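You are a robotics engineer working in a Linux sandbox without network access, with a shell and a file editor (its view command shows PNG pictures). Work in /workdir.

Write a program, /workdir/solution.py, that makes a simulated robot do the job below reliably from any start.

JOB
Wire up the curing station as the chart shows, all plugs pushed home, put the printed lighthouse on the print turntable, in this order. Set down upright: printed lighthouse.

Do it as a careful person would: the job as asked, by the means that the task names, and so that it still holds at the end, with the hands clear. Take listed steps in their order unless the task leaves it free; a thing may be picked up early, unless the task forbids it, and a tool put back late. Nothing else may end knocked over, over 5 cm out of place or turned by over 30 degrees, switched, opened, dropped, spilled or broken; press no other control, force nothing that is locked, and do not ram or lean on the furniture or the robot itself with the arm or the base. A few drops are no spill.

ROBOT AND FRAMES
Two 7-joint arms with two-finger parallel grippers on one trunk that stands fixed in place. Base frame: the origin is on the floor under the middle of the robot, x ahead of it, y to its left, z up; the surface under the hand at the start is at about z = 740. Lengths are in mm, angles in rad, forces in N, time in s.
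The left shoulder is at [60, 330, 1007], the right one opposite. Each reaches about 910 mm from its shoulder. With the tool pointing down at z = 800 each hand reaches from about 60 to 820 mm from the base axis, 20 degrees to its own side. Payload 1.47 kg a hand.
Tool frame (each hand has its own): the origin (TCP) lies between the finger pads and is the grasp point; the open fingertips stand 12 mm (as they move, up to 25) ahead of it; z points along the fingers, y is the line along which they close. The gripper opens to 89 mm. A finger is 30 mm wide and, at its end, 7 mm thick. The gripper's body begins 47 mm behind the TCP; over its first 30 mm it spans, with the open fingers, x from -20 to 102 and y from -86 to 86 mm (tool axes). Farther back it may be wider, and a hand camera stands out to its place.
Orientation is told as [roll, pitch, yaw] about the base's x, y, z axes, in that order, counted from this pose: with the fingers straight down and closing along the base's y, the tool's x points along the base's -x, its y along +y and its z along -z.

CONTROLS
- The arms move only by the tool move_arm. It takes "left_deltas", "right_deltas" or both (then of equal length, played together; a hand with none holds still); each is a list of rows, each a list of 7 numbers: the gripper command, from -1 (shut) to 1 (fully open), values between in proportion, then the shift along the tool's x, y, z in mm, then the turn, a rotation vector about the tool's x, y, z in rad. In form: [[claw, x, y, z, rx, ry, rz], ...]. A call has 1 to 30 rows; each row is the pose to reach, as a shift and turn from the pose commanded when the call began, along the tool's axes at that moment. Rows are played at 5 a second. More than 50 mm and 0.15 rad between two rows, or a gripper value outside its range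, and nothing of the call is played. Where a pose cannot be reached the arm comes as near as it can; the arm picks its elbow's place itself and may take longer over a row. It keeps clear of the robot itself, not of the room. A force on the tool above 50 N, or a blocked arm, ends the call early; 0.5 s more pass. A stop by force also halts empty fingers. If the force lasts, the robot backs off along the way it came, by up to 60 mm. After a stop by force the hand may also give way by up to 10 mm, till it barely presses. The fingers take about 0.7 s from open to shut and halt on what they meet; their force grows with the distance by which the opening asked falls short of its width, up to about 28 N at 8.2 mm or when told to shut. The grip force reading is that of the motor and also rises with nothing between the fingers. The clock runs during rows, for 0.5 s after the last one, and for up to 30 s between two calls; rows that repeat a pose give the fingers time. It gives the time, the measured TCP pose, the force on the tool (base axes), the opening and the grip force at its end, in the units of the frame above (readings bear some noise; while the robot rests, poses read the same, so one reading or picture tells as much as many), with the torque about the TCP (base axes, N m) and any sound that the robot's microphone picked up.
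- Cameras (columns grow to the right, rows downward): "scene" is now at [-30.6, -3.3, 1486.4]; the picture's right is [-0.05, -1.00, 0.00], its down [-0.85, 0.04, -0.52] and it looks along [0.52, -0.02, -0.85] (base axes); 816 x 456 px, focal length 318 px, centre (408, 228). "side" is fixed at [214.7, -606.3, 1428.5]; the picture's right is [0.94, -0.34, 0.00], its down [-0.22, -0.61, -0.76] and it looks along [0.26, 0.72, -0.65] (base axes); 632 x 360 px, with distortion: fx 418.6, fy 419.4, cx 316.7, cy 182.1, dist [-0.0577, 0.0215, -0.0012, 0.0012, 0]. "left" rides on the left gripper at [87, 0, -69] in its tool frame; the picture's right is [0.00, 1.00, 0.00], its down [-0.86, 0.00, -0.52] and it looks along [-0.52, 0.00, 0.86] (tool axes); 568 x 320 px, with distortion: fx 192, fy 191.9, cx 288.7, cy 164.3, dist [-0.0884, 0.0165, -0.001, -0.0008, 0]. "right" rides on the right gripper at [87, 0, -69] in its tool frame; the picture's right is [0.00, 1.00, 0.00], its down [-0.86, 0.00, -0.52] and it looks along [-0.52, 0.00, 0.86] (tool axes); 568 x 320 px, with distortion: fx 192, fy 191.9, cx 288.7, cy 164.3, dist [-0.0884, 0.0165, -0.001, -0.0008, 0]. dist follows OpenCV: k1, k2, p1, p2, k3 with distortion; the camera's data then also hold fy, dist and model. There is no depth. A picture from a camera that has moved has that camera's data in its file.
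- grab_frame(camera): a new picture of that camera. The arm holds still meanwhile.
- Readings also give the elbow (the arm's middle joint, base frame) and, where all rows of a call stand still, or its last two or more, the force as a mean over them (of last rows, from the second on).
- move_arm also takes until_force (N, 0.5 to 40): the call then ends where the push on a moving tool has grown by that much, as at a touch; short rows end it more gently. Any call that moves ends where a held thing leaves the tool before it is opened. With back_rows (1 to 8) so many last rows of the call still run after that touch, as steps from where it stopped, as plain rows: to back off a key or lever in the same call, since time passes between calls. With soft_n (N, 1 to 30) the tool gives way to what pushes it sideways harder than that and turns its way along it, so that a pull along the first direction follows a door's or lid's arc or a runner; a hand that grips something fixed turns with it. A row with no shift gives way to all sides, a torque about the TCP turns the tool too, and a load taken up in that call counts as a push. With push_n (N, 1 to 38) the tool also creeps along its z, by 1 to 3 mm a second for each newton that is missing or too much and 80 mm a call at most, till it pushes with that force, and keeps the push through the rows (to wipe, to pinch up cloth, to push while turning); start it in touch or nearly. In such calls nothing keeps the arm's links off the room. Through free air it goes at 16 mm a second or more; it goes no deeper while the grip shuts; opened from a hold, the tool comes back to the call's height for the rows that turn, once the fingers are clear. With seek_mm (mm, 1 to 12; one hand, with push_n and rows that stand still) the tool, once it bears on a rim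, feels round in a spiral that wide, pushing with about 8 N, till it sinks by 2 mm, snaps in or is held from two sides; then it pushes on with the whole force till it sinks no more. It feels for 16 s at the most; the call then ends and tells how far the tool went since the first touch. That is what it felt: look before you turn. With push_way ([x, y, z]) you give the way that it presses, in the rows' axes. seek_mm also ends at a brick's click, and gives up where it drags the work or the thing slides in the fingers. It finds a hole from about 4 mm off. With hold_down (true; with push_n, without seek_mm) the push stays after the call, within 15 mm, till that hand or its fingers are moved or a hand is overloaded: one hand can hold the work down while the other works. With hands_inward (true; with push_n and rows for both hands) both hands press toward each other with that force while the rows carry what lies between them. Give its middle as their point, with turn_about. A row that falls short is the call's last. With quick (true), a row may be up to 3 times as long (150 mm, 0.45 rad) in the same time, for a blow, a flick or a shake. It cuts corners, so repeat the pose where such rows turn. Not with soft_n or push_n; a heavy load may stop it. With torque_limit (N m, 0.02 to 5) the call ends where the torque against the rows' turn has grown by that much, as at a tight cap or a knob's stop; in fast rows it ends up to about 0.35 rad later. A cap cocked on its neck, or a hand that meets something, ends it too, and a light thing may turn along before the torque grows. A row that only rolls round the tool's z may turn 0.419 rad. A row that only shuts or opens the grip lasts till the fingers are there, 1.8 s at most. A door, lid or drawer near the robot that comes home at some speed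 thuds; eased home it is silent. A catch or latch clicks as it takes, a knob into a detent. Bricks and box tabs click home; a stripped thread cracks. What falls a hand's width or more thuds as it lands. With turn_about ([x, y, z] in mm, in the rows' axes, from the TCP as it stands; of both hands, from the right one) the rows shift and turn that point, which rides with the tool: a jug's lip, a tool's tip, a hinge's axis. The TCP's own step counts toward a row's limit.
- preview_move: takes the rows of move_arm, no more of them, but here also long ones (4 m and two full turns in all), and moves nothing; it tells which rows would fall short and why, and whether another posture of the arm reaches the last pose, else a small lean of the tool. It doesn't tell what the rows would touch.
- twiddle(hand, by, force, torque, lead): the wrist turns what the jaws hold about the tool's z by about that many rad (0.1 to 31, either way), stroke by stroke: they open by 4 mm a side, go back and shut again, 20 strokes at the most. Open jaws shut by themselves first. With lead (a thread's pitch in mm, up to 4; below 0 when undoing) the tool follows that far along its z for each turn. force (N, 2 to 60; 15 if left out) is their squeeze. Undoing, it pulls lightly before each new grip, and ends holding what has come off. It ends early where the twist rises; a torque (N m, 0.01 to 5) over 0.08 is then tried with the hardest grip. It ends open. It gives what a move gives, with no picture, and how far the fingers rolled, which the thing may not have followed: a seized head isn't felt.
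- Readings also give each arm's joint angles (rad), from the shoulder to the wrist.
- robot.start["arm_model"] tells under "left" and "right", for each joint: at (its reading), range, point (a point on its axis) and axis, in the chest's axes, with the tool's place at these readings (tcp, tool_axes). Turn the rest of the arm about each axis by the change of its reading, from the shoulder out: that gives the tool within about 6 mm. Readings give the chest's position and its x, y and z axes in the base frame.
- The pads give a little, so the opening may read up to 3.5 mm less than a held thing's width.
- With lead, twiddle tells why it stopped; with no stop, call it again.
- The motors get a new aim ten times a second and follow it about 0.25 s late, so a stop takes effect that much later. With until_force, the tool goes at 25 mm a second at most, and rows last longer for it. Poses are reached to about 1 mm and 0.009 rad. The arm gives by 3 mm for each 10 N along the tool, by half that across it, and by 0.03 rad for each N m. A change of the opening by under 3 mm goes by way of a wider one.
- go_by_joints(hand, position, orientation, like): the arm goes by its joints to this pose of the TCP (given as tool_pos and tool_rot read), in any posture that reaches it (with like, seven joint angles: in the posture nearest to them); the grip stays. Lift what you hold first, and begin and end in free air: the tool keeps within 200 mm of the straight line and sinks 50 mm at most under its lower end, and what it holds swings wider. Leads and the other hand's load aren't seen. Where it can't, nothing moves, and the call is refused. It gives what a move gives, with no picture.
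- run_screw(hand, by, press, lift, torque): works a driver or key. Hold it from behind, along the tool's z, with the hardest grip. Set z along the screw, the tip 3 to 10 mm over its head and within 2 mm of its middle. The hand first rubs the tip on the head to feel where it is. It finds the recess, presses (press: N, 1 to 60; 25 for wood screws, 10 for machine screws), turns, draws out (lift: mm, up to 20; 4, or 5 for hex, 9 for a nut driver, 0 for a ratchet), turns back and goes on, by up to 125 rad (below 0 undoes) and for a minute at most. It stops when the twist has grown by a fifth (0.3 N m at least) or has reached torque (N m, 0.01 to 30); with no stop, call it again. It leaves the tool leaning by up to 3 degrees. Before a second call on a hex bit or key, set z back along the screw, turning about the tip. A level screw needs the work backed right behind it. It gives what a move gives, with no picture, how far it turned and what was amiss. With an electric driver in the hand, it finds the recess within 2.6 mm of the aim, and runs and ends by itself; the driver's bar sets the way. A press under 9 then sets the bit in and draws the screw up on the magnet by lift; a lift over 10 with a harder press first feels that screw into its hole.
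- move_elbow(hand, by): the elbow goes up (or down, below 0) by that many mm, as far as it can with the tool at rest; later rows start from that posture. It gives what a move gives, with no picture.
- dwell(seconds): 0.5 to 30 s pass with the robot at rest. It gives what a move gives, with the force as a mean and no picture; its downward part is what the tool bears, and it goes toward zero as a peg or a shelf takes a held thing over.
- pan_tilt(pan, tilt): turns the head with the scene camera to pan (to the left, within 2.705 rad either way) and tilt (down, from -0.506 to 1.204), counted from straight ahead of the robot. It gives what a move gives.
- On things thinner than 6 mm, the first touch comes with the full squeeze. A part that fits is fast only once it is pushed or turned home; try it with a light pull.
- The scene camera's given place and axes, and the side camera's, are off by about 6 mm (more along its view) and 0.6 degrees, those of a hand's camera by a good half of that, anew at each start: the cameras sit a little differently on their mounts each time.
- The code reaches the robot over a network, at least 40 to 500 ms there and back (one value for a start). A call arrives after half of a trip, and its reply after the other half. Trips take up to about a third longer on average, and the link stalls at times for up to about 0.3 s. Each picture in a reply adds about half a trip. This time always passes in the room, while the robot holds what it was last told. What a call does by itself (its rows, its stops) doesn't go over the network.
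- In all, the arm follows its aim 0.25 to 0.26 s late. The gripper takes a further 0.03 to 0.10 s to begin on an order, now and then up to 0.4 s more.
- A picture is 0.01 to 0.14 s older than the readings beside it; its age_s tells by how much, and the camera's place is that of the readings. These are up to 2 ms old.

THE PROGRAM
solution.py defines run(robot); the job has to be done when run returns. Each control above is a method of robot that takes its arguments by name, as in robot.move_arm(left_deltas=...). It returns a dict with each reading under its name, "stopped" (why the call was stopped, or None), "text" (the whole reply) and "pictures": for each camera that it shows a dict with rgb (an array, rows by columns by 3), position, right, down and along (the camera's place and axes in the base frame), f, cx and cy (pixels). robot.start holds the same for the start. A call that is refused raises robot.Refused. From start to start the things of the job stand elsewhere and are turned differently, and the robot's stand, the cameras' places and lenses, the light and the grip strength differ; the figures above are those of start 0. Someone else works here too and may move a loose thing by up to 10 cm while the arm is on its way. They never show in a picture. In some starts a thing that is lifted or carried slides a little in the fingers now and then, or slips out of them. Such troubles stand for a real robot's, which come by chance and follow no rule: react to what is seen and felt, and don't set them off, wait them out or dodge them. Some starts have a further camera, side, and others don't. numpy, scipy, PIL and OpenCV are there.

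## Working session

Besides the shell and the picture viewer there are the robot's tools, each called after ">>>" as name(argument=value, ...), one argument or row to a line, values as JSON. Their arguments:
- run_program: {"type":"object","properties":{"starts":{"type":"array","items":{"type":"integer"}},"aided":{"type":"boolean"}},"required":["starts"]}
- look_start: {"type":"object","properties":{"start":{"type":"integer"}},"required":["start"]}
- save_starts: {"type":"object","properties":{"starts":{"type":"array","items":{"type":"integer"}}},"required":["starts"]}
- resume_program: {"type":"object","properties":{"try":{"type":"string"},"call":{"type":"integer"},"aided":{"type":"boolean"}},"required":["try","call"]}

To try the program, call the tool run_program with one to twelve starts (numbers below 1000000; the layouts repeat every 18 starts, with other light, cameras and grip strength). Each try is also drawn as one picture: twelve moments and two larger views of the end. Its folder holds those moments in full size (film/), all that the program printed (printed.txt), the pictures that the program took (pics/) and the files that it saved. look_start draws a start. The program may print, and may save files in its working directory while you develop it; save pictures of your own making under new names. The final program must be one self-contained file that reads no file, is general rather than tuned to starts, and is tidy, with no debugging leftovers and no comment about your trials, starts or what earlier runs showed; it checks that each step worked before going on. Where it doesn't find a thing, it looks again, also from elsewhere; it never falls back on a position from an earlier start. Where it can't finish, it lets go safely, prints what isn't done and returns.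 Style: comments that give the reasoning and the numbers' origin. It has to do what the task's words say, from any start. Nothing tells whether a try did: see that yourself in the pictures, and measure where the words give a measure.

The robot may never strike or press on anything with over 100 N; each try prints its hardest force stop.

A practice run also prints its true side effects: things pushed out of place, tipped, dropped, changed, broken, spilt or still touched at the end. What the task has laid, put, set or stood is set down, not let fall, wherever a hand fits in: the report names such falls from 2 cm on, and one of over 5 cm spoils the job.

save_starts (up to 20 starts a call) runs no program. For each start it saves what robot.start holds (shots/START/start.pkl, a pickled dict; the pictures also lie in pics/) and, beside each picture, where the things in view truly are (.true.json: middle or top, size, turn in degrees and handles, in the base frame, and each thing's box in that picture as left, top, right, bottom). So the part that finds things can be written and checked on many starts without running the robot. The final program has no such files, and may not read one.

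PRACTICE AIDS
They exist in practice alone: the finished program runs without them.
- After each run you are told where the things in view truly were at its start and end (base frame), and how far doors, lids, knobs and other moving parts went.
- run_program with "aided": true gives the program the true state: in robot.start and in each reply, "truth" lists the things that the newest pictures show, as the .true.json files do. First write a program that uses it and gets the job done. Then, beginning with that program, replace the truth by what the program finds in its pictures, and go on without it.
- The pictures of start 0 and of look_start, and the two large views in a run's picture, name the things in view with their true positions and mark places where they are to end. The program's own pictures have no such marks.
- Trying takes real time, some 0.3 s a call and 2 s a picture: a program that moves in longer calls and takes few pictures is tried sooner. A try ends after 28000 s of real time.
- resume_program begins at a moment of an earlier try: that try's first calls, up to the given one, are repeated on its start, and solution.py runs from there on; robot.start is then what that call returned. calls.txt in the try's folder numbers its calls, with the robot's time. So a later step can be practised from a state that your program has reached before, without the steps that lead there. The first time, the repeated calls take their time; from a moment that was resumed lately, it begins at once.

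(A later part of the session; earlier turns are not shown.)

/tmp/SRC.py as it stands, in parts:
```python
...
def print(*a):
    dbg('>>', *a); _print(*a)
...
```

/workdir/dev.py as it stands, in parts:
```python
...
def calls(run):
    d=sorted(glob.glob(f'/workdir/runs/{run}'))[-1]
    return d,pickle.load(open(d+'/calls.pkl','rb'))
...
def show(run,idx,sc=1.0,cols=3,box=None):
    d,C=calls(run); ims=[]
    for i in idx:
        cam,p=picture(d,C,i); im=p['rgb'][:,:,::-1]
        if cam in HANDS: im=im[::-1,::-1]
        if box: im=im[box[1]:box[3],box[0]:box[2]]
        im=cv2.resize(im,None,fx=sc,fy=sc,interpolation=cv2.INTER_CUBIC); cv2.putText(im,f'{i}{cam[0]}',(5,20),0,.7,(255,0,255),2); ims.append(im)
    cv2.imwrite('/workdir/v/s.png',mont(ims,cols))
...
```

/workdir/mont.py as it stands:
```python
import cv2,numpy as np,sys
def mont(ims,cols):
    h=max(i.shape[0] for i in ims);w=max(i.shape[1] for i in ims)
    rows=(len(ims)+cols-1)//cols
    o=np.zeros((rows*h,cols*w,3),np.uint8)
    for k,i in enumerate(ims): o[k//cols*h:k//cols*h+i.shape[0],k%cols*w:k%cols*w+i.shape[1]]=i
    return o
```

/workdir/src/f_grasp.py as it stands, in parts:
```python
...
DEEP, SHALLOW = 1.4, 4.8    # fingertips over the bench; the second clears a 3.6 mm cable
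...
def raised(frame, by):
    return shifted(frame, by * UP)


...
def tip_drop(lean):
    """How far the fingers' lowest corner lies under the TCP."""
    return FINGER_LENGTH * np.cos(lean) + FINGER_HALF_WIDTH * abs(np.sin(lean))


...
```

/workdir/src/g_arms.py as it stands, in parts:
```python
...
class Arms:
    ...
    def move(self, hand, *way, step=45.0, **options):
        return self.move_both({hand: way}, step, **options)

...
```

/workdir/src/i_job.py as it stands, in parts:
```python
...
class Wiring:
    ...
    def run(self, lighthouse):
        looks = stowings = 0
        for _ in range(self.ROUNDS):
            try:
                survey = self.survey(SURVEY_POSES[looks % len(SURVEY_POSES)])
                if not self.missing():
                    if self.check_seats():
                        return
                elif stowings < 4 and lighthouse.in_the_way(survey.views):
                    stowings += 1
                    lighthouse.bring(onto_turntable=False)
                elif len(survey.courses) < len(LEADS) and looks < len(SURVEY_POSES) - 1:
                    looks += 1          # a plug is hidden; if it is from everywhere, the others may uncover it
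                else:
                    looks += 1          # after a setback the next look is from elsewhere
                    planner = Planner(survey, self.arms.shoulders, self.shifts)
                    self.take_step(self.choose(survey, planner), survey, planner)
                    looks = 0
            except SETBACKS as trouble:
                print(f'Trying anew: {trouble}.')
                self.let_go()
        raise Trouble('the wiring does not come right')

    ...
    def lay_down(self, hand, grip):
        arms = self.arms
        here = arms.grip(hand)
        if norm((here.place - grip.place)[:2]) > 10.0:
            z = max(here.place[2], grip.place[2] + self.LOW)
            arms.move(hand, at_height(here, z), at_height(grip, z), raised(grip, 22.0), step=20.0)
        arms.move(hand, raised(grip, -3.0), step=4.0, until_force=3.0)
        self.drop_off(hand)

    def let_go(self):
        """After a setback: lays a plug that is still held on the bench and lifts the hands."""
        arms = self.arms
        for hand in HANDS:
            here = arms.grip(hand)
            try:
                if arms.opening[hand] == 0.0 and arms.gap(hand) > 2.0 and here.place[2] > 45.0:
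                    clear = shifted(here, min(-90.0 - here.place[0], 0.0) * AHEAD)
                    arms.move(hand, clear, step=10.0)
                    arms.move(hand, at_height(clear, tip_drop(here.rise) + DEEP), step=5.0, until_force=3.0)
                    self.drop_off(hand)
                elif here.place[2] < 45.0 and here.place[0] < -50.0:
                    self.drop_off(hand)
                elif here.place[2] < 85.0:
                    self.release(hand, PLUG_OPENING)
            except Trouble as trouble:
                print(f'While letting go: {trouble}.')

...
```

```bash
cd /workdir; awk '/tower \[/{p=1} p' runs/025_start325/dbg.txt | grep -v "TRUE\|haul?\|preview\|cross\|option\|^   [a-z]* (" | awk '/^STEP/{exit} {print}' | cut -c1-215 | sed 's/stopped in row [0-9]* ([a-z]* hand): the force on the tool changed by as much as.*/TOUCH/; s/{.until_force.: \([0-9.]*\)}/uf\1/' | head -120
```

```text
   tower [((-82.3 306.8 -0.0 y0 r90), 0.91)]
     #26 t43 l to (-175.0 280.0 185.0 y0 r0) -> (-174.5 279.1 183.9 y0 r-0) F [-0.3, -0.3, 0.3] gap 0.1   
     #27 PIC left
   tower [((-82.4 306.5 -0.0 y0 r90), 0.89)]
HAUL left (-82.4 306.5 41.9 y73 r29) (-198.0 384.0 41.9 y3 r29)
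     #31 t48 l to (-82.4 306.5 140.0 y73 r29) -> (-82.6 305.5 140.2 y73 r29) F [-0.3, 0.6, 0.3] gap 40.0   
     #32 t50 l to (-82.4 306.5 96.9 y73 r29) -> (-83.2 307.1 97.0 y73 r28) F [0.2, 0.3, 0.5] gap 40.0 uf3.0  
     #33 PIC left
     #34 t54 l to (-82.5 306.7 41.9 y73 r29) -> (-81.4 307.1 41.3 y73 r29) F [0.0, 0.6, -0.2] gap 40.0 uf3.0  
     #35 PIC left
     #36 t56 l to (-82.2 306.5 41.9 y73 r29) -> (-82.7 307.0 42.3 y73 r29) F [0.0, -0.4, -0.1] gap 40.0 uf3.0  
     #37 t57 l to (-82.7 307.0 42.3 y73 r29) -> (-82.7 306.9 42.3 y73 r29) F [0.5, 0.3, 0.1] gap 26.2   
     #38 t62 l to (-198.0 384.0 63.9 y3 r29) -> (-122.3 306.3 90.9 y73 r29) F [-1.4, 0.7, -0.5] gap 0.2 uf4.0 stopped in row 8 (left hand): the held thing left the tool; the commanded p 
     #39 t63 l to (-122.3 306.3 90.9 y73 r29) -> (-122.2 305.9 91.0 y73 r29) F [0.4, 0.2, -1.2] gap 48.2   
     #40 t65 l to (-122.2 305.9 146.0 y73 r29) -> (-121.9 305.5 146.3 y73 r28) F [0.9, -0.1, 0.2] gap 48.2   
>> Trying anew: stopped in row 8 (left hand): the held thing left the tool; the commanded pose is now the measured one.
     #41 t69 l to (-100.0 300.0 185.0 y0 r0) -> (-100.2 300.6 185.1 y0 r-0) F [-0.6, 0.5, 0.1] gap 0.2   
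     #42 PIC left
   tower [((-87.8 372.4 0.0 y0 r90), 0.5), ((-77.4 401.9 16.6 y-105 r-4), 0.77), ((-78.3 402.5 16.5 y-103 r-4), 0.77), ((-89.2 357.7 15.2 y74 r-4), 0.92), ((35.1 -179.5 76.0 y0 r90), 0.0)]
HAUL left (-76.3 404.1 29.4 y74 r-46) (-229.8 30.4 53.7 y-49 r34)
     #44 t75 l to (-76.3 404.1 140.0 y74 r-46) -> (-75.6 404.5 139.9 y74 r-46) F [-0.4, -0.3, -0.3] gap 40.0   
     #45 t78 l to (-76.3 404.1 84.4 y74 r-46) -> (-76.0 404.0 84.8 y74 r-46) F [-0.4, -0.1, 0.2] gap 40.0 uf3.0  
     #46 PIC left
     #47 t82 l to (-76.7 404.1 29.4 y75 r-46) -> (-77.6 405.1 40.9 y76 r-46) F [-0.6, -0.4, -0.7] gap 40.0 uf3.0 TOUCH
     #48 t83 l to (-77.6 405.1 40.9 y76 r-46) -> (-77.7 404.1 40.9 y76 r-46) F [-0.5, 0.4, 0.8] gap 48.0   
     #49 t84 l to (-77.7 404.1 95.9 y76 r-46) -> (-76.9 404.4 96.2 y76 r-46) F [0.2, 0.8, -0.6] gap 48.0   
>> Trying anew: the hand met something beside the lighthouse.
     #50 t85 l to (-76.9 404.4 140.0 y76 r-46) -> (-76.8 404.1 139.5 y76 r-46) F [-0.4, 0.1, -0.4] gap 48.0   
     #51 t90 l to (-100.0 300.0 185.0 y0 r0) -> (-101.3 299.5 184.7 y-0 r0) F [0.6, -0.3, 0.5] gap 0.0   
     #52 PIC left
   tower [((-87.9 372.5 0.0 y0 r90), 0.5), ((-77.4 402.6 16.6 y-105 r-4), 0.77), ((-78.5 402.7 16.5 y-103 r-4), 0.77), ((-89.3 357.9 15.2 y75 r-4), 0.92), ((31.9 -184.4 76.0 y0 r90), 0.0)]
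HAUL left (-76.4 404.3 29.4 y75 r-46) (-229.8 30.4 53.7 y-49 r34)
     #60 t96 l to (-76.4 404.3 140.0 y75 r-46) -> (-76.6 405.5 140.7 y75 r-46) F [-0.2, 1.3, 0.0] gap 39.8   
     #61 t100 l to (-76.4 404.3 84.4 y75 r-46) -> (-76.1 404.0 84.0 y75 r-46) F [0.3, -0.2, 0.5] gap 39.8 uf3.0  
     #62 PIC left
     #63 t103 l to (-76.7 404.0 29.4 y75 r-46) -> (-76.5 405.3 40.7 y75 r-45) F [-0.3, 0.3, -0.6] gap 39.8 uf3.0 TOUCH
     #64 t104 l to (-76.5 405.3 40.7 y75 r-45) -> (-76.5 405.1 40.8 y75 r-46) F [0.7, 0.3, 0.3] gap 48.1   
     #65 t106 l to (-76.5 405.1 95.8 y75 r-46) -> (-77.1 405.0 96.3 y75 r-46) F [-0.5, 0.4, -0.2] gap 48.1   
>> Trying anew: the hand met something beside the lighthouse.
     #66 t107 l to (-77.1 405.0 140.0 y75 r-46) -> (-76.9 404.6 139.5 y75 r-46) F [0.3, 0.1, -0.7] gap 48.1   
     #67 t111 l to (-100.0 300.0 185.0 y0 r0) -> (-99.4 299.8 185.5 y0 r-0) F [0.5, 0.1, 0.3] gap 0.0   
     #68 PIC left
   tower [((-87.7 372.5 0.0 y0 r90), 0.51), ((-77.3 402.8 16.6 y-105 r-4), 0.78), ((-78.3 402.7 16.6 y-103 r-4), 0.78), ((-89.1 358.0 15.2 y75 r-4), 0.93), ((34.8 -180.4 76.0 y0 r90), 0.0)]
HAUL left (-76.3 404.5 29.4 y75 r-46) (-229.8 30.4 53.7 y-49 r34)
     #76 t118 l to (-76.3 404.5 140.0 y75 r-46) -> (-76.3 405.4 139.5 y74 r-46) F [0.1, -0.2, 0.4] gap 40.4   
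     #77 t121 l to (-76.3 404.5 84.4 y75 r-46) -> (-76.6 403.2 84.7 y75 r-46) F [0.3, 0.2, -0.9] gap 40.4 uf3.0  
     #78 PIC left
     #79 t125 l to (-76.3 404.2 29.4 y75 r-46) -> (-76.2 403.9 40.5 y75 r-46) F [-1.4, 0.7, 1.1] gap 40.4 uf3.0 TOUCH
     #80 t126 l to (-76.2 403.9 40.5 y75 r-46) -> (-76.2 403.9 40.6 y75 r-46) F [-0.2, 0.0, 0.2] gap 48.1   
     #81 t127 l to (-76.2 403.9 95.6 y75 r-46) -> (-76.1 404.9 95.4 y75 r-46) F [-0.1, 0.6, 0.1] gap 48.1   
>> Trying anew: the hand met something beside the lighthouse.
>> Trying anew: the lighthouse could not be moved.
     #82 t130 r to (-200.0 -120.0 175.0 y0 r0) -> (-198.8 -119.6 175.1 y0 r0) F [0.3, -0.3, -0.3] gap 0.0   
     #83 t131 l to (-76.2 404.9 140.0 y75 r-46) -> (-76.8 404.8 140.6 y75 r-46) F [0.2, 0.8, -0.1] gap 48.1   
     #84 t135 l to (-200.0 120.0 175.0 y0 r0) -> (-200.5 120.3 175.5 y-0 r-0) F [-0.1, 0.0, 0.1] gap 0.0   
     #85 PIC left
     #86 PIC right
SURVEY filled [] under {'ry': [26], 'yr': [11]}
   tower [((-84.2 371.8 -0.0 y0 r90), 0.49), ((-79.8 396.0 16.3 y-103 r-4), 0.8), ((-88.1 358.6 15.1 y75 r-4), 0.93), ((-79.4 396.4 16.2 y-103 r-4), 0.79), ((-84.3 371.6 0.0 y0 r90), 0.49), ((-89.4 356.4 16.8 y76 r-
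     #87 t143 l to (-100.0 300.0 185.0 y0 r0) -> (-99.5 299.3 184.3 y-0 r-0) F [0.2, 0.3, 0.0] gap 0.0   
     #88 PIC left
   tower [((-87.6 372.8 0.0 y0 r90), 0.51), ((-77.3 402.7 16.6 y-105 r-4), 0.77), ((-78.3 402.8 16.6 y-103 r-4), 0.77), ((-89.1 358.1 15.2 y74 r-4), 0.92), ((33.4 -181.4 76.0 y0 r90), 0.0)]
HAUL left (-76.1 404.4 29.4 y74 r-46) (-237.8 34.4 53.7 y-49 r34)
     #98 t150 l to (-76.1 404.4 140.0 y74 r-46) -> (-75.5 405.1 140.7 y74 r-46) F [-0.4, 0.6, -0.1] gap 40.0   
     #99 t153 l to (-76.1 404.4 84.4 y74 r-46) -> (-76.0 404.0 84.1 y75 r-46) F [-1.0, 0.2, 0.1] gap 40.0 uf3.0  
     #100 PIC left
     #101 t157 l to (-76.7 404.2 29.4 y75 r-46) -> (-77.2 404.4 41.2 y75 r-46) F [-0.8, -0.4, 0.5] gap 40.0 uf3.0 TOUCH
     #102 t158 l to (-77.2 404.4 41.2 y75 r-46) -> (-77.2 404.3 41.3 y75 r-46) F [-1.1, -0.9, 0.6] gap 48.1   
     #103 t159 l to (-77.2 404.3 96.3 y75 r-46) -> (-76.8 404.5 96.9 y75 r-46) F [-0.8, 0.1, 0.2] gap 48.1   
>> Trying anew: the hand met something beside the lighthouse.
     #104 t160 l to (-76.8 404.5 140.0 y75 r-46) -> (-76.6 404.1 139.7 y75 r-46) F [0.0, 0.3, 0.3] gap 48.1   
     #105 t165 l to (-100.0 300.0 185.0 y0 r0) -> (-100.6 300.1 184.9 y-0 r-0) F [-0.7, 0.5, -0.5] gap 0.1   
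     #106 PIC left
   tower [((-87.8 372.7 0.0 y0 r90), 0.52), ((-77.3 402.5 16.6 y-106 r-4), 0.77), ((-78.2 402.8 16.6 y-103 r-4), 0.77), ((-89.1 358.0 15.2 y75 r-4), 0.92), ((34.4 -180.6 76.0 y0 r90), 0.0)]
HAUL left (-78.7 396.1 29.7 y75 r20) (-204.0 0.3 30.6 y-49 r20)
     #116 t171 l to (-78.7 396.1 140.0 y75 r20) -> (-77.8 396.3 139.9 y75 r20) F [-0.7, 0.7, -0.2] gap 40.1   
     #117 t174 l to (-78.7 396.1 84.7 y75 r20) -> (-78.8 396.3 84.4 y74 r20) F [-0.2, 0.5, 0.0] gap 40.1 uf3.0  
     #118 PIC left
     #119 t178 l to (-78.5 396.4 29.7 y75 r20) -> (-78.8 396.3 29.8 y75 r20) F [0.0, -0.2, -0.2] gap 40.1 uf3.0  
     #120 PIC left
     #121 t179 l to (-78.7 395.7 29.8 y75 r20) -> (-78.0 395.5 29.7 y75 r20) F [0.2, -0.6, -1.2] gap 40.1 uf3.0  
     #122 t180 l to (-78.0 395.5 29.7 y75 r20) -> (-78.0 395.4 29.7 y74 r20) F [-0.5, 0.4, 0.3] gap 26.5   
     #123 t200 l to (-218.4 106.1 67.1 y-5 r20) -> (-217.9 105.0 67.8 y-5 r20) F [0.0, -0.8, -0.2] gap 26.5 uf4.0  
     #124 t206 l to (-204.0 0.3 60.0 y-49 r20) -> (-203.7 -0.5 61.1 y-48 r21) F [-0.1, -0.4, -0.6] gap 26.5 uf4.0  
     #125 t210 l to (-203.7 -0.5 24.7 y-48 r21) -> (-203.6 -0.2 32.4 y-49 r20) F [0.0, 0.1, 0.6] gap 26.5 uf2.5 TOUCH
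     #126 t211 l to (-203.6 -0.2 32.4 y-49 r20) -> (-203.6 0.8 32.4 y-49 r20) F [0.3, -0.9, 0.3] gap 48.4   
     #127 t213 l to (-203.6 0.8 87.4 y-49 r20) -> (-204.0 0.5 87.7 y-49 r20) F [0.5, 0.4, -0.1] gap 48.4   
     #128 PIC left
   tower set (-217.7 23.4 -0.0 y0 r90) 0.78
     #129 t215 l to (-204.0 0.5 140.0 y-49 r20) -> (-203.8 1.0 139.9 y-49 r20) F [-0.5, -0.1, -0.1] gap 48.4   
     #130 t218 l to (-175.0 40.0 185.0 y0 r0) -> (-174.8 39.1 184.8 y0 r0) F [-0.2, 0.5, -0.2] gap 0.2   
     #131 PIC left
   tower [((-217.1 21.1 0.0 y0 r90), 0.62), ((-200.8 -1.6 16.2 y123 r-4), 0.73), ((-200.5 -1.9 16.0 y124 r-4), 0.72), ((-224.5 33.2 15.4 y-54 r-4), 0.92), ((44.4 -170.6 76.0 y0 r90), 0.0)]
HAUL right (-196.0 -5.6 29.4 y-54 r-46) (-221.8 29.9 53.6 y47 r34)
     #133 t223 r to (-196.0 -5.6 140.0 y-54 r-46) -> (-197.1 -5.3 139.2 y-54 r-46) F [-0.1, -0.2, 0.1] gap 40.0   
     #134 t226 r to (-196.0 -5.6 84.4 y-54 r-46) -> (-195.4 -6.8 84.6 y-54 r-46) F [-0.3, -0.3, 0.0] gap 40.0 uf3.0  
     #135 PIC right
     #136 t230 r to (-196.6 -5.8 29.4 y-54 r-46) -> (-197.4 -5.4 28.9 y-54 r-46) F [0.2, 0.2, -0.1] gap 40.0 uf3.0  
     #137 PIC right
     #138 t231 r to (-196.1 -5.3 29.4 y-54 r-46) -> (-196.5 -5.3 29.0 y-54 r-46) F [-0.8, -0.4, -0.4] gap 40.0 uf3.0  
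     #139 t232 r to (-196.5 -5.3 29.0 y-54 r-46) -> (-195.2 -5.2 30.1 y-54 r-46) F [0.6, 0.1, 0.6] gap 26.6   
     #140 t239 r to (-221.8 29.9 75.6 y47 r34) -> (-222.3 30.1 75.2 y47 r34) F [-0.1, -0.4, -0.3] gap 26.6 uf4.0  
     #141 t242 r to (-222.3 30.1 24.7 y47 r34) -> (-222.5 30.3 56.0 y47 r34) F [-0.2, 0.6, 0.4] gap 26.6 uf2.5 TOUCH
     #142 t243 r to (-222.5 30.3 56.0 y47 r34) -> (-222.5 30.3 56.0 y47 r34) F [0.0, 0.0, 0.0] gap 48.4   
     #143 t245 r to (-222.5 30.3 111.0 y47 r34) -> (-222.8 29.8 110.7 y47 r34) F [-0.3, 0.2, 0.4] gap 48.4   
     #144 PIC right
   tower set (-216.7 33.9 -0.0 y0 r90) 0.88
   UNWIND left [-2.025, 1.187, 2.419, 2.316, -0.689, 1.834, -2.552]
     #145 t248 l to (-252.9 434.5 300.0 y52 r0) -> (-253.1 434.5 299.3 y52 r-0) F [-0.5, 0.1, 0.3] gap 0.2   
     #146 t249 l to (-253.4 434.7 310.4 y52 r0) -> (-253.2 434.7 310.9 y51 r0) F [-0.4, -0.1, 0.6] gap 0.2   
   POSTURE left [0.913, -1.049, -0.684, 2.347, -0.585, 1.7, -2.698] None
     #148 t257 l to (-175.0 40.0 185.0 y0 r0) -> (-175.7 39.0 184.0 y-0 r0) F [-0.4, -0.6, -0.3] gap 0.2   
     #149 PIC left
   tower [((-216.2 33.0 0.0 y0 r90), 0.94)]
HAUL left (-216.2 33.0 41.0 y-47 r17) (-178.0 372.0 41.0 y1 r17)
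     #151 t260 l to (-216.2 33.0 140.0 y-47 r17) -> (-217.1 34.7 140.0 y-47 r17) F [-0.1, 0.9, 0.1] gap 40.0   
     #152 t263 l to (-216.2 33.0 96.0 y-47 r17) -> (-216.8 32.0 96.5 y-47 r17) F [0.2, 0.2, 0.1] gap 40.0 uf3.0  
     #153 PIC left
     #154 t266 l to (-216.6 32.8 41.0 y-47 r17) -> (-216.1 33.6 40.8 y-47 r17) F [0.3, 0.4, 0.2] gap 40.0 uf3.0  
     #155 PIC left
```

```bash
cd /workdir && awk '/#155 /{p=1} p' runs/025_start325/dbg.txt | grep -v "TRUE\|haul?\|preview\|cross\|option" | awk '/^STEP/{n++} n<2{print}' | cut -c1-215 | sed 's/stopped in row [0-9]* ([a-z]* hand): the force on the tool changed by as much as.*/TOUCH/; s/{.until_force.: \([0-9.]*\)}/uf\1/' | head -50; grep -n "limit at 50\|passed its" runs/025_start325/dbg.txt | cut -c1-250
cat > /tmp/a.py <<'E'
import sys; sys.path.insert(0,'/workdir')
from dev import *
show('025_start325',[27,35,42,46,118,149],1.0,3)
E
python3 /tmp/a.py
```

```text
     #155 PIC left
   tower (-216.7 33.3 0.0 y0 r90) 0.9
     #156 t268 l to (-216.7 33.3 41.0 y-47 r17) -> (-216.4 33.1 41.5 y-47 r17) F [0.2, -0.8, -0.2] gap 40.0 uf3.0  
     #157 t269 l to (-216.4 33.1 41.5 y-47 r17) -> (-216.3 33.0 41.7 y-47 r17) F [0.0, 0.7, 1.2] gap 25.9   
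     #158 t274 l to (-178.0 372.0 63.0 y1 r17) -> (-178.3 372.8 61.2 y1 r17) F [-0.1, 0.0, -0.1] gap 25.9   
     #159 t278 l to (-178.3 372.8 24.7 y1 r17) -> (-177.9 372.4 41.8 y1 r17) F [1.0, 0.2, 0.8] gap 25.9 uf2.5 TOUCH
     #160 t279 l to (-177.9 372.4 41.8 y1 r17) -> (-178.0 372.3 41.8 y1 r17) F [-0.3, -0.3, 0.7] gap 47.9   
     #161 t281 l to (-178.0 372.3 96.8 y1 r17) -> (-179.1 372.5 97.2 y1 r17) F [-0.5, 0.0, 0.5] gap 47.9   
     #162 PIC left
   tower set (-177.9 372.4 -0.0 y0 r90) 0.91
   UNWIND right [1.52, 0.435, -2.152, 2.009, -2.775, -1.396, -0.749]
     #163 t283 r to (-254.0 -364.8 300.0 y-52 r-0) -> (-253.9 -364.8 300.1 y-52 r-0) F [1.1, 0.3, -0.5] gap 48.4   
     #164 t284 r to (-253.1 -364.9 309.5 y-52 r-0) -> (-253.7 -365.1 309.4 y-52 r0) F [0.3, -0.2, 0.3] gap 48.4   
   POSTURE right [0.909, -1.049, -0.681, 2.349, -0.585, 1.7, -2.702] None
     #166 t292 r to (-200.0 -120.0 175.0 y0 r0) -> (-198.5 -119.2 175.9 y0 r-0) F [0.3, -0.4, -0.1] gap 0.0   
     #167 t293 l to (-178.9 372.7 140.0 y1 r17) -> (-178.4 372.1 140.0 y1 r17) F [0.0, -0.6, 0.7] gap 47.9   
     #168 t296 l to (-200.0 120.0 175.0 y0 r0) -> (-200.2 121.4 174.1 y-0 r0) F [0.8, 0.0, 0.1] gap 0.0   
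     #169 PIC left
     #170 PIC right
   red (-33.3 57.1 6.9 y33 r1) 0.93
   red (-69.6 112.1 7.3 y32 r3) 0.93
   yellow (-99.8 14.7 7.2 y-26 r1) 0.93
   yellow (-127.9 -45.1 7.3 y-27 r2) 0.93
   green (-99.4 -209.1 7.2 y-15 r1) 0.93
   green (-83.3 -145.0 7.2 y-15 r2) 0.93
   blue (-176.6 167.6 6.4 y7 r1) 0.92
   blue (-185.3 233.5 6.0 y8 r1) 0.92
SURVEY filled [] under {'ry': [25], 'yr': [11]}
   tower [((-177.9 373.0 -0.0 y0 r90), 0.92)]
   plan 16.5 yR(-235,-310)^(-235,-210) bR^(-235,120) rL^(-120,60)
STEP right yR(-235,-310)^(-235,-210) (-127.9 -45.1 7.3 y-27 r2) cost 3.7+0.1 covered [11.] 
     #172 t315 r to (-135.5 -41.2 83.0 y-27 r8) -> (-135.2 -42.8 83.3 y-27 r8) F [0.4, 0.5, -0.4] gap 23.9   
     #173 PIC right
   3 views (-128.0 -44.7 7.2 y-27 r2)
   grasp 0.0 24.0 (-8.0 0.0 20.7 y0 r7) covered False
     #174 t317 r to (-135.0 -41.0 51.7 y-27 r7) -> (-135.9 -40.5 51.8 y-27 r7) F [0.1, -0.4, -0.2] gap 23.9   
     #175 t319 r to (-135.0 -41.0 27.7 y-27 r7) -> (-135.5 -40.2 27.0 y-27 r7) F [0.5, -0.6, 0.2] gap 23.9 uf4.0  
     #176 PIC right
   before closing (-128.0 -44.4 7.0 y-27 r0) 0.94 miss (0.7 -0.4 -0.1 y0 r0)
     #177 t320 r to (-135.5 -40.2 27.0 y-27 r7) -> (-135.2 -40.1 27.2 y-27 r7) F [0.1, 0.0, -0.3] gap 13.9   
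     #178 t321 r to (-135.2 -40.1 27.2 y-27 r7) -> (-135.2 -40.1 27.2 y-27 r7) F [-0.1, 0.2, 0.9] gap 13.9   
     #179 t323 r to (-135.2 -40.1 51.2 y-27 r7) -> (-134.8 -40.9 50.9 y-27 r7) F [0.6, 0.1, 0.1] gap 13.9   
     #180 t352 r to (-180.6 -114.8 515.3 y0 r30) -> (-179.6 -114.6 515.5 y-0 r29) F [0.2, 0.0, -0.1] gap 13.9 uf4.0  
     #181 t380 r to (-243.4 -309.0 49.2 y-7 r7) -> (-244.3 -308.8 49.3 y-7 r7) F [-0.3, -0.2, 0.0] gap 13.9 uf4.0  
     #182 t381 r to (-243.4 -309.0 49.2 y-7 r7) -> (-244.4 -308.6 49.5 y-7 r7) F [0.4, 0.1, 0.7] gap 13.9 uf4.0  
     #183 t383 r to (-243.4 -309.0 24.2 y-7 r7) -> (-242.7 -308.0 27.1 y-7 r7) F [0.0, 0.4, -0.1] gap 13.9 uf3.0 TOUCH
     #184 t385 r to (-242.7 -308.0 27.1 y-7 r7) -> (-242.8 -307.9 27.1 y-7 r7) F [0.6, 0.3, -0.2] gap 44.8   
     #185 t386 r to (-242.8 -307.9 72.1 y-7 r7) -> (-242.6 -308.5 72.5 y-7 r6) F [0.8, 0.7, 0.2] gap 44.8   
     #186 t387 r to (-242.6 -308.5 72.5 y-7 r6) -> (-242.6 -308.5 72.4 y-7 r6) F [-0.1, 1.1, 0.2] gap 8.1   
     #187 t389 r to (-242.6 -308.5 140.0 y-7 r6) -> (-243.5 -308.7 139.7 y-7 r6) F [-0.8, -0.1, 0.5] gap 8.1   
355:     #203 t469 l to (-242.2 110.8 24.3 y-7 r7) -> (-242.0 110.3 27.1 y-6 r7) F [1.2, 0.6, 1.1] gap 13.9 {'until_force': 3.0} stopped in row 7 (left hand): the force on the tool passed its limit at 50  
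356:>> Trying anew: stopped in row 7 (left hand): the force on the tool passed its limit at 50 N (the readings are from after the stop); the commanded pose is now the measured one.
```

View /workdir/v/s.png

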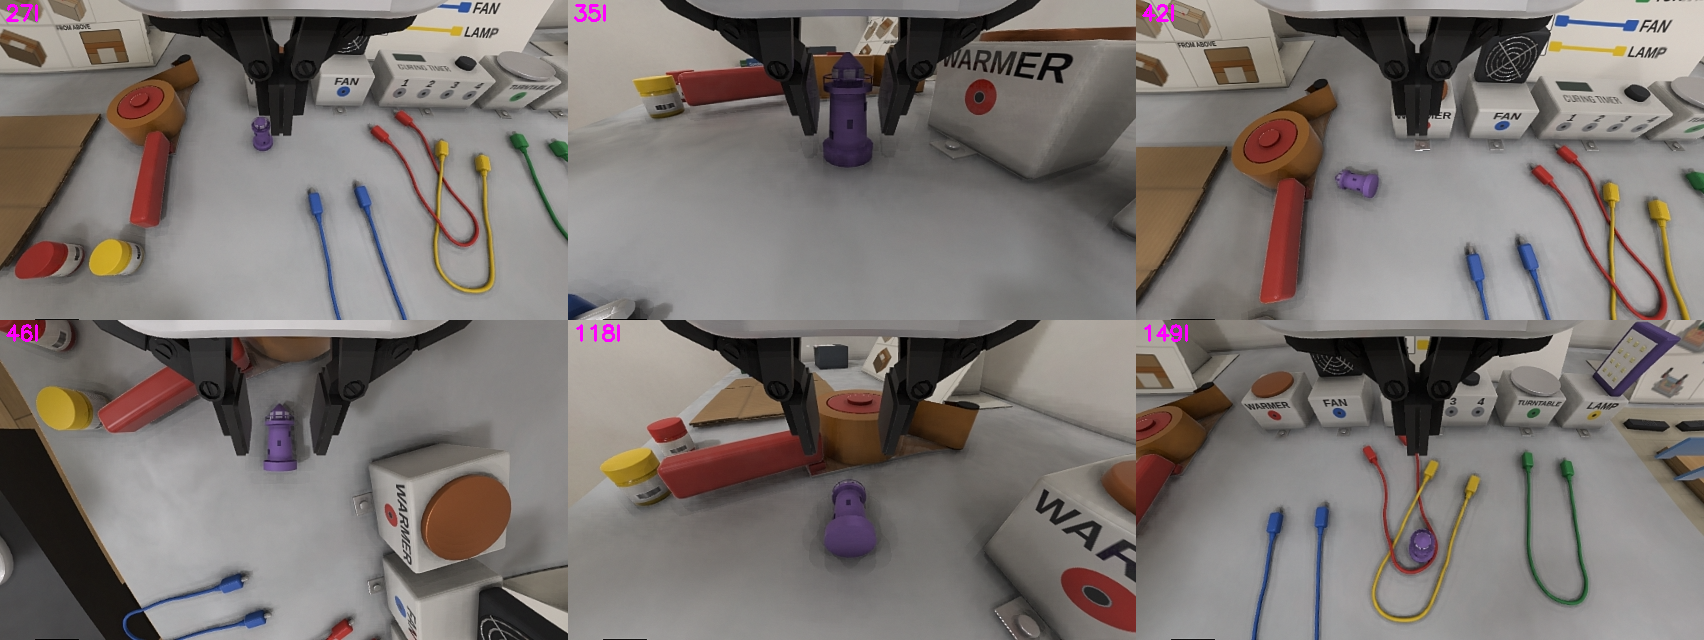

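```bash
cd /workdir && sed -n '335,366p' runs/025_start325/dbg.txt | cut -c1-260; cat > /tmp/a.py <<'E'
import sys; sys.path.insert(0,'/workdir')
from dev import *
d,C=calls('025_start325')
for i in (202,203):
    print(i,{k:v for k,v in C[i][1].items() if 'deltas' not in k},np.array(C[i][1]['left_deltas'])[[0,1,2,-2,-1]] if i==203 else '')
    print('\n'.join(l for l in C[i][2]['text'].splitlines() if not l.startswith(('right','chest','head'))))
idx=[i for i in range(196,215) if C[i][2].get('pictures')]; print(idx)
show('025_start325',idx,1.0,3)
E
python3 /tmp/a.py
```

```text
   option green 0 0.12 grasp 0.0 tries []
   option green 1 0.12 grasp 0.0 tries []
   option blue 0 0.12 grasp 0.0 tries []
   option blue 1 0.12 grasp 0.0 tries []
   plan 12.5 bR(-235,110)^(-235,210) rL^(-120,60) rR
   preview every row is in reach
STEP left bR(-235,110)^(-235,210) (-176.7 167.9 6.5 y8 r1) cost 2.4+0.1 covered [] 
     #193 t412 l to (-184.9 166.8 82.9 y8 r8) -> (-185.0 166.7 83.1 y7 r8) F [-0.2, 0.6, -0.3] gap 24.1   
     #194 PIC left
   3 views (-177.0 167.6 6.7 y8 r1)
   grasp 0.0 24.0 (-8.0 -0.0 20.7 y-0 r7) covered False
     #195 t414 l to (-185.3 166.5 51.7 y8 r7) -> (-184.5 167.0 51.8 y8 r7) F [-0.3, -0.7, 0.4] gap 24.1   
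     #196 t416 l to (-185.3 166.5 27.7 y8 r7) -> (-185.4 166.3 27.3 y8 r7) F [-1.3, 0.1, 1.2] gap 24.1 {'until_force': 4.0}  
     #197 PIC left
   before closing (-178.2 167.9 7.0 y8 r0) 0.91 miss (-0.6 0.7 0.1 y0 r0)
     #198 t417 l to (-185.4 166.3 27.3 y8 r7) -> (-185.4 166.3 27.3 y8 r7) F [-0.1, 0.8, 0.5] gap 13.9   
     #199 t418 l to (-185.4 166.3 27.3 y8 r7) -> (-185.3 166.3 27.3 y8 r7) F [0.4, -0.6, 0.2] gap 13.9   
     #200 t420 l to (-185.3 166.3 51.3 y8 r7) -> (-185.4 166.2 50.7 y8 r7) F [0.2, -0.1, 0.5] gap 13.9   
     #201 t448 l to (-213.5 209.2 413.1 y0 r27) -> (-213.8 208.5 413.6 y-0 r27) F [-0.1, -0.5, 0.1] gap 13.9 {'until_force': 4.0}  
     #202 t467 l to (-242.2 110.8 49.3 y-7 r7) -> (-242.4 111.0 50.4 y-6 r7) F [-0.2, 0.0, 0.0] gap 13.9 {'until_force': 4.0}  
     #203 t469 l to (-242.2 110.8 24.3 y-7 r7) -> (-242.0 110.3 27.1 y-6 r7) F [1.2, 0.6, 1.1] gap 13.9 {'until_force': 3.0} stopped in row 7 (left hand): the force on the tool passed its limit at 50  
>> Trying anew: stopped in row 7 (left hand): the force on the tool passed its limit at 50 N (the readings are from after the stop); the commanded pose is now the measured one.
     #204 t470 l to (-242.0 110.3 27.1 y-6 r7) -> (-242.1 110.4 27.0 y-6 r7) F [-0.3, 0.4, -1.0] gap 44.8   
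     #205 t472 l to (-242.1 110.4 72.0 y-6 r7) -> (-241.6 109.8 72.1 y-6 r7) F [0.6, -0.2, 0.5] gap 44.8   
     #206 t473 l to (-241.6 109.8 72.1 y-6 r7) -> (-241.6 109.7 72.1 y-6 r7) F [0.4, -0.4, 0.0] gap 8.0   
     #207 t475 l to (-241.6 109.7 140.0 y-6 r7) -> (-242.8 108.4 139.7 y-6 r7) F [0.1, -0.5, -0.4] gap 8.0   
     #208 t477 l to (-235.0 200.0 210.0 y0 r0) -> (-234.9 201.5 211.1 y-0 r0) F [0.6, -0.7, -0.2] gap 0.0   
     #209 t479 r to (-235.0 -200.0 210.0 y0 r0) -> (-236.3 -200.2 210.0 y-0 r-0) F [0.0, 0.1, 0.1] gap 0.1   
     #210 PIC left
     #211 PIC right
   red (-68.7 97.5 7.1 y30 r1) 0.93
   red (-33.5 56.6 7.2 y33 r1) 0.93
202 {'until_force': 4.0} 
clock: 467.2
left_tool_pos: [340.4, 76.2, 790.0]
left_tool_rot: [0.005, -0.115, -0.115]
left_wrist_force: [-0.2, 0.0, 0.0]
left_wrist_torque: [-0.01, -0.01, -0.02]
left_finger_gap: 13.9
left_grip_force: 26.0
left_joint angles: [1.719, 0.024, -0.963, 2.656, -0.143, 0.384, -2.372]
left_elbow: [92.3, 286.2, 1302.0]
left joints allow a turn about the tool's z of: [0.698, -6.283]
203 {'until_force': 3.0} [[-1.    0.4  -0.04  3.71  0.    0.    0.  ]
 [-1.    0.8  -0.07  7.42  0.    0.    0.  ]
 [-1.    1.2  -0.11 11.12  0.    0.    0.  ]
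 [-1.    2.39 -0.22 22.25  0.    0.    0.  ]
 [-1.    2.79 -0.25 25.95  0.01  0.    0.  ]]
clock: 469.4
left_tool_pos: [340.8, 75.5, 766.7]
left_tool_rot: [-0.002, -0.115, -0.114]
left_wrist_force: [1.2, 0.6, 1.1]
left_wrist_torque: [0.03, -0.03, -0.06]
left_finger_gap: 13.9
left_grip_force: 26.4
left_joint angles: [1.641, 0.147, -0.84, 2.662, 0.126, 0.293, -2.564]
left_elbow: [94.3, 251.3, 1290.8]
left joints allow a turn about the tool's z of: [0.524, -6.283]
stops so far: 1, the hardest at 50 N
stopped in row 7 (left hand): the force on the tool passed its limit at 50 N (the readings are from after the stop); the commanded pose is now the measured one
[197, 210, 211, 214]
```

View /workdir/v/s.png

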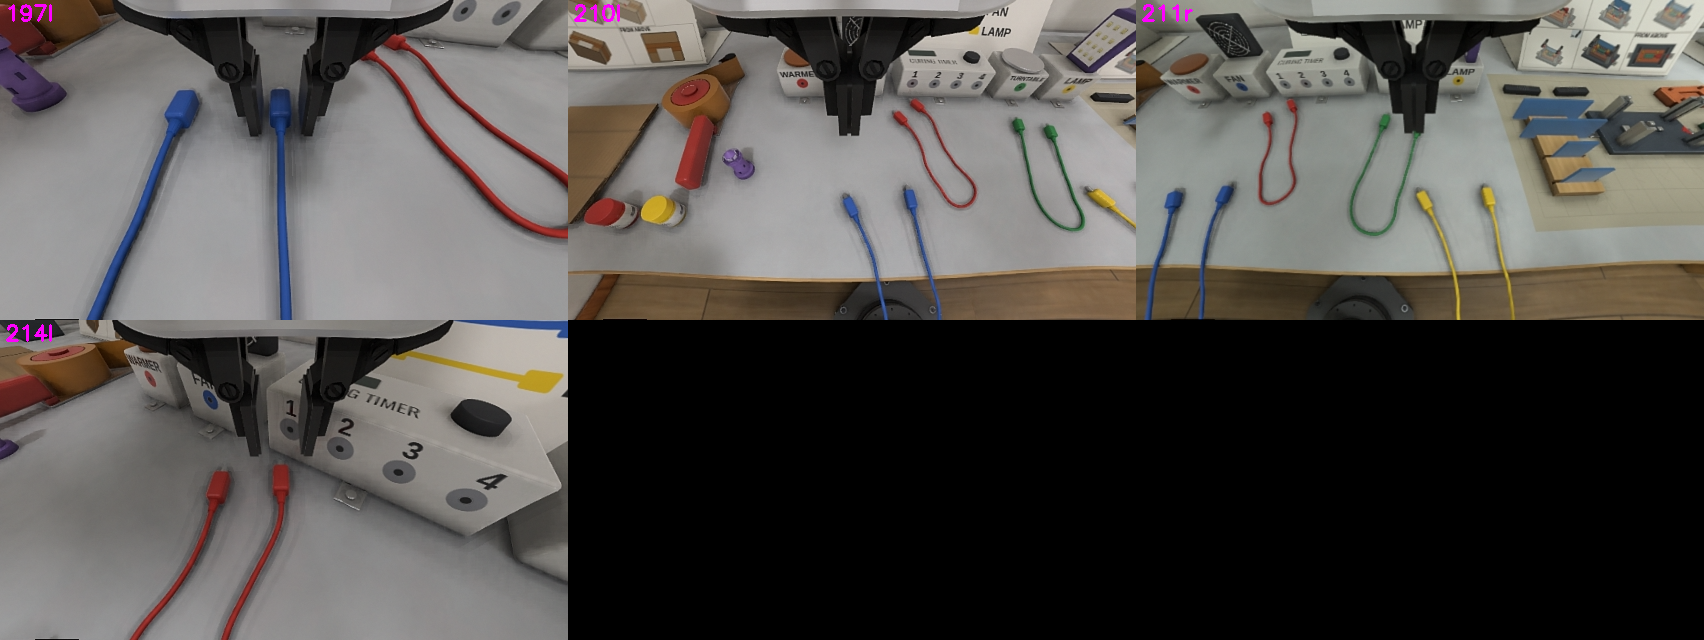

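```bash
cd /workdir && python3 - <<'E'
def sub(f,a,b,n=1):
    s=open('src/'+f).read(); assert s.count(a)==n,(f,a,s.count(a)); open('src/'+f,'w').write(s.replace(a,b))
sub('i_job.py',"arms.move(hand, raised(grip, -3.0), step=4.0, until_force=3.0)","arms.move(hand, raised(grip, -3.0), step=2.0, until_force=3.0)      # slowly, as the bench is hard")
sub('i_job.py',"tip_drop(here.rise) + DEEP), step=5.0,","tip_drop(here.rise) + DEEP), step=3.0,")
sub('i_job.py',"""                    stowings += 1
""","""                    stowings += 1
""")
E
sed -n 1,125p src/j_tower.py
```

```text
# ---------------------------------------------------------------- the lighthouse
# One haul: the hand, its grip where the lighthouse is, and its grip with the lighthouse at the goal.
Haul = namedtuple('Haul', 'hand grip end goal')


class Lighthouse:
    GALLERY = 41.0          # up its axis: the widest part over the base, 26 mm across
    OPENING, RELEASE = 40.0, 48.0       # the second leaves it room to right itself
    ASIDE = 360.0           # no lead gets farther left than this
    LANE = -245.0           # x of the bare strip behind the plugged-in leads, whose loops end at -215
    MIDDLE = (LANE, 30.0)   # in easy reach of both arms
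    # TCP x and y of the views of the bench, its left part first, and of the turntable.
    VANTAGES = ((-175, 280), (-175, 40), (-175, -220), (-60, -100), (-230, 380), (-100, 300), (-230, -40), (-100, -300))

    def __init__(self, arms):
        self.arms = arms
        self.vantages = list(self.VANTAGES)
        self.failed = []        # hauls

    def in_the_way(self, views):
        """Whether it is where a lead or a hand could sweep it over."""
        tower = find_tower(views)
        return tower is not None and tower.place[1] < self.ASIDE

    @staticmethod
    def has_fallen(tower):
        """Whether it lies, or stands between the hanging cables: a lead may then be caught with it."""
        return not stands(tower) or -90.0 < tower.place[0] < 0.0

    def find(self):
        """Looks along the bench; returns the lighthouse's frame and the view that shows it."""
        for x, y in self.vantages:
            hand = 'left' if y > 0 else 'right'
            self.arms.make_ready(hand)
            self.arms.move_alone(hand, grip_frame([x, y, 185.0]))
            view = self.arms.look(hand)
            tower = find_tower([view])
            dbg_truth(self.arms, 'lighthouse')  #dbg
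            if tower is not None:
                return tower, view
        raise Trouble('the lighthouse is not in sight')

    @staticmethod
    def bare_spot(room, x, y):
        """The place near x, y with the most room around it."""
        points = grid(np.zeros(3), AHEAD, np.arange(-290.0, -120.0, 4.0), LEFT, y + np.arange(-100.0, 100.0, 4.0))
        worth = np.interp(room(points), [0.0, 38.0, 60.0], [0.0, 57.0, 68.0])      # the open fingers need 38 mm
        score = worth - np.linalg.norm((points - [x, y, 0.0]) * [0.25, 0.8, 0], axis=2)
        return points[np.unravel_index(score.argmax(), score.shape)]

    def bearing(self, hand, place, lean):
        """The yaw for a grip; a hand that leans away from its shoulder reaches farther."""
        return np.angle(flat(place) - self.arms.shoulders[hand]) if lean > 0.2 else 0.0

    def takings(self, hand, tower):
        """Grips round the gallery, the easiest first, each with the lean at which it is set down."""
        gallery = tower.outer([self.GALLERY, 0.0, 0.0])
        if stands(tower):       # with the fingertips 13 mm up, it can slide by 30 mm and still be held
            return [(grip_frame(tower.place + (13.0 + tip_drop(lean)) * UP,
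                                self.bearing(hand, gallery, lean) + SIDE[hand] * turn, lean), lean)
                    for turn in (0.0, 0.7, -0.5, 1.4) for lean in (LEAN, 0.3, 0.5)]
        # Lying, it is taken from the side of its roof and swung up to within 15 degrees.  From there it
        # rights itself, since it tips only beyond 35.  Where there is no room for that, it is first moved lying.
        found = []
        for turn, lean, after in ((0.0, -0.8, 0.6), (np.pi, 0.5, -0.9),
                                  (0.0, LAMP_LEAN, LAMP_LEAN), (np.pi, LEAN, LEAN)):
            # The lowest part of the leaning fingertips goes under the gallery.
            offset = [FINGER_HALF_WIDTH * np.clip(lean / 0.7, -1, 1), 0, FINGER_LENGTH, 0, 0, 0]
            grip = grip_frame(gallery, tower.yaw + turn, lean).nudged(offset)
            found.append((at_height(grip, DEEP + tip_drop(lean)), after))
        return found

    def hauls(self, hand, tower, goal):
        for grip, lean in self.takings(hand, tower):
            if self.arms.stretch(hand, [tower.place, goal]).max() < 730.0 + 247.0 * np.sin(lean) or lean < 0:
                for turn in (0.0, 0.5) if lean > 0 else (1.3, 2.0):
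                    end = grip_frame(np.zeros(3), self.bearing(hand, goal, lean) + SIDE[hand] * turn, lean)
                    after = end.carry(grip.relate(tower))
                    end = shifted(end, goal - after.place + TOWER_RADIUS * np.cos(after.rise) * UP)
                    yield Haul(hand, grip, end, goal)

    def legs(self, start, end):
        """From one grip to just over the other: the way over the bench, and any way from there up to the turntable.

        It keeps low and to the bare lane, so that a fall would be short and harmless.
        """
        def leaving(grip):
            if grip.place[0] < -110.0:      # only cables lie here
                return [at_height(grip, max(grip.place[2] + 22.0, 60.0))]
            high = at_height(grip, max(grip.place[2] + 30.0, 105.0))
            return [high, shifted(high, min(-60.0 - high.place[0], 0.0) * AHEAD),
                    Frame([-150.0, grip.place[1], 80.0], grip.axes)]

        if start.place[0] > 0.0:            # it has only to be set right on the plate
            return [raised(start, 10.0), raised(end, 10.0)], []
        way = leaving(start)
        if start.place[1] > self.ASIDE > end.place[1]:
            way.append(Frame([self.LANE, 300.0, way[-1].place[2]], start.axes))
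        if end.place[0] < 0.0:
            return way + leaving(end)[::-1], []
        return way + [Frame([self.LANE, -120.0, way[-1].place[2]], end.axes)], leaving(end)[::-1]

    def plan(self, tower, room, goal, hands):
        """The best haul that is in reach: to the goal with one of these hands, or else to the middle of the bench.

        There it can be stood up, change hands, or be taken anew with more room around it.
        """
        tips = [[x, side * (self.OPENING / 2 + FINGER_THICKNESS), -FINGER_LENGTH]
                for x in np.linspace(-FINGER_HALF_WIDTH, FINGER_HALF_WIDTH, 3) for side in (-1, 1)]

        def drawbacks(haul):
            failures = sum(old.hand == haul.hand and norm(old.grip.axes - haul.grip.axes) < 0.5
                           and norm(old.grip.place - haul.grip.place) < 30.0 for old in self.failed)
            return (failures + 2.0 * ramp(room(haul.grip.outer(tips)).min(), 12.0, 0.0) + 0.9 * (haul.goal is not goal)
                    + 2.5 * (not stands(haul.end.carry(haul.grip.relate(tower)))))

        middle = self.bare_spot(room, *self.MIDDLE)
        hauls = [haul for hand in sorted(HANDS, key=lambda hand: self.arms.stretch(hand, tower.place))
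                 for place in [goal] * (hand in hands) + [middle] for haul in self.hauls(hand, tower, place)]
        for haul in sorted(hauls, key=drawbacks):
            hand, grip, end, _ = haul
            way = [raised(grip, 90.0), grip, *itertools.chain(*self.legs(grip, end)), raised(end, -10.0)]
            dbg('   haul?', hand, grip, end, round(drawbacks(haul), 2))  #dbg
            if clears_station(grip) and clears_station(end) and self.arms.reaches(self.arms.alone(hand, way)):
                return haul
```

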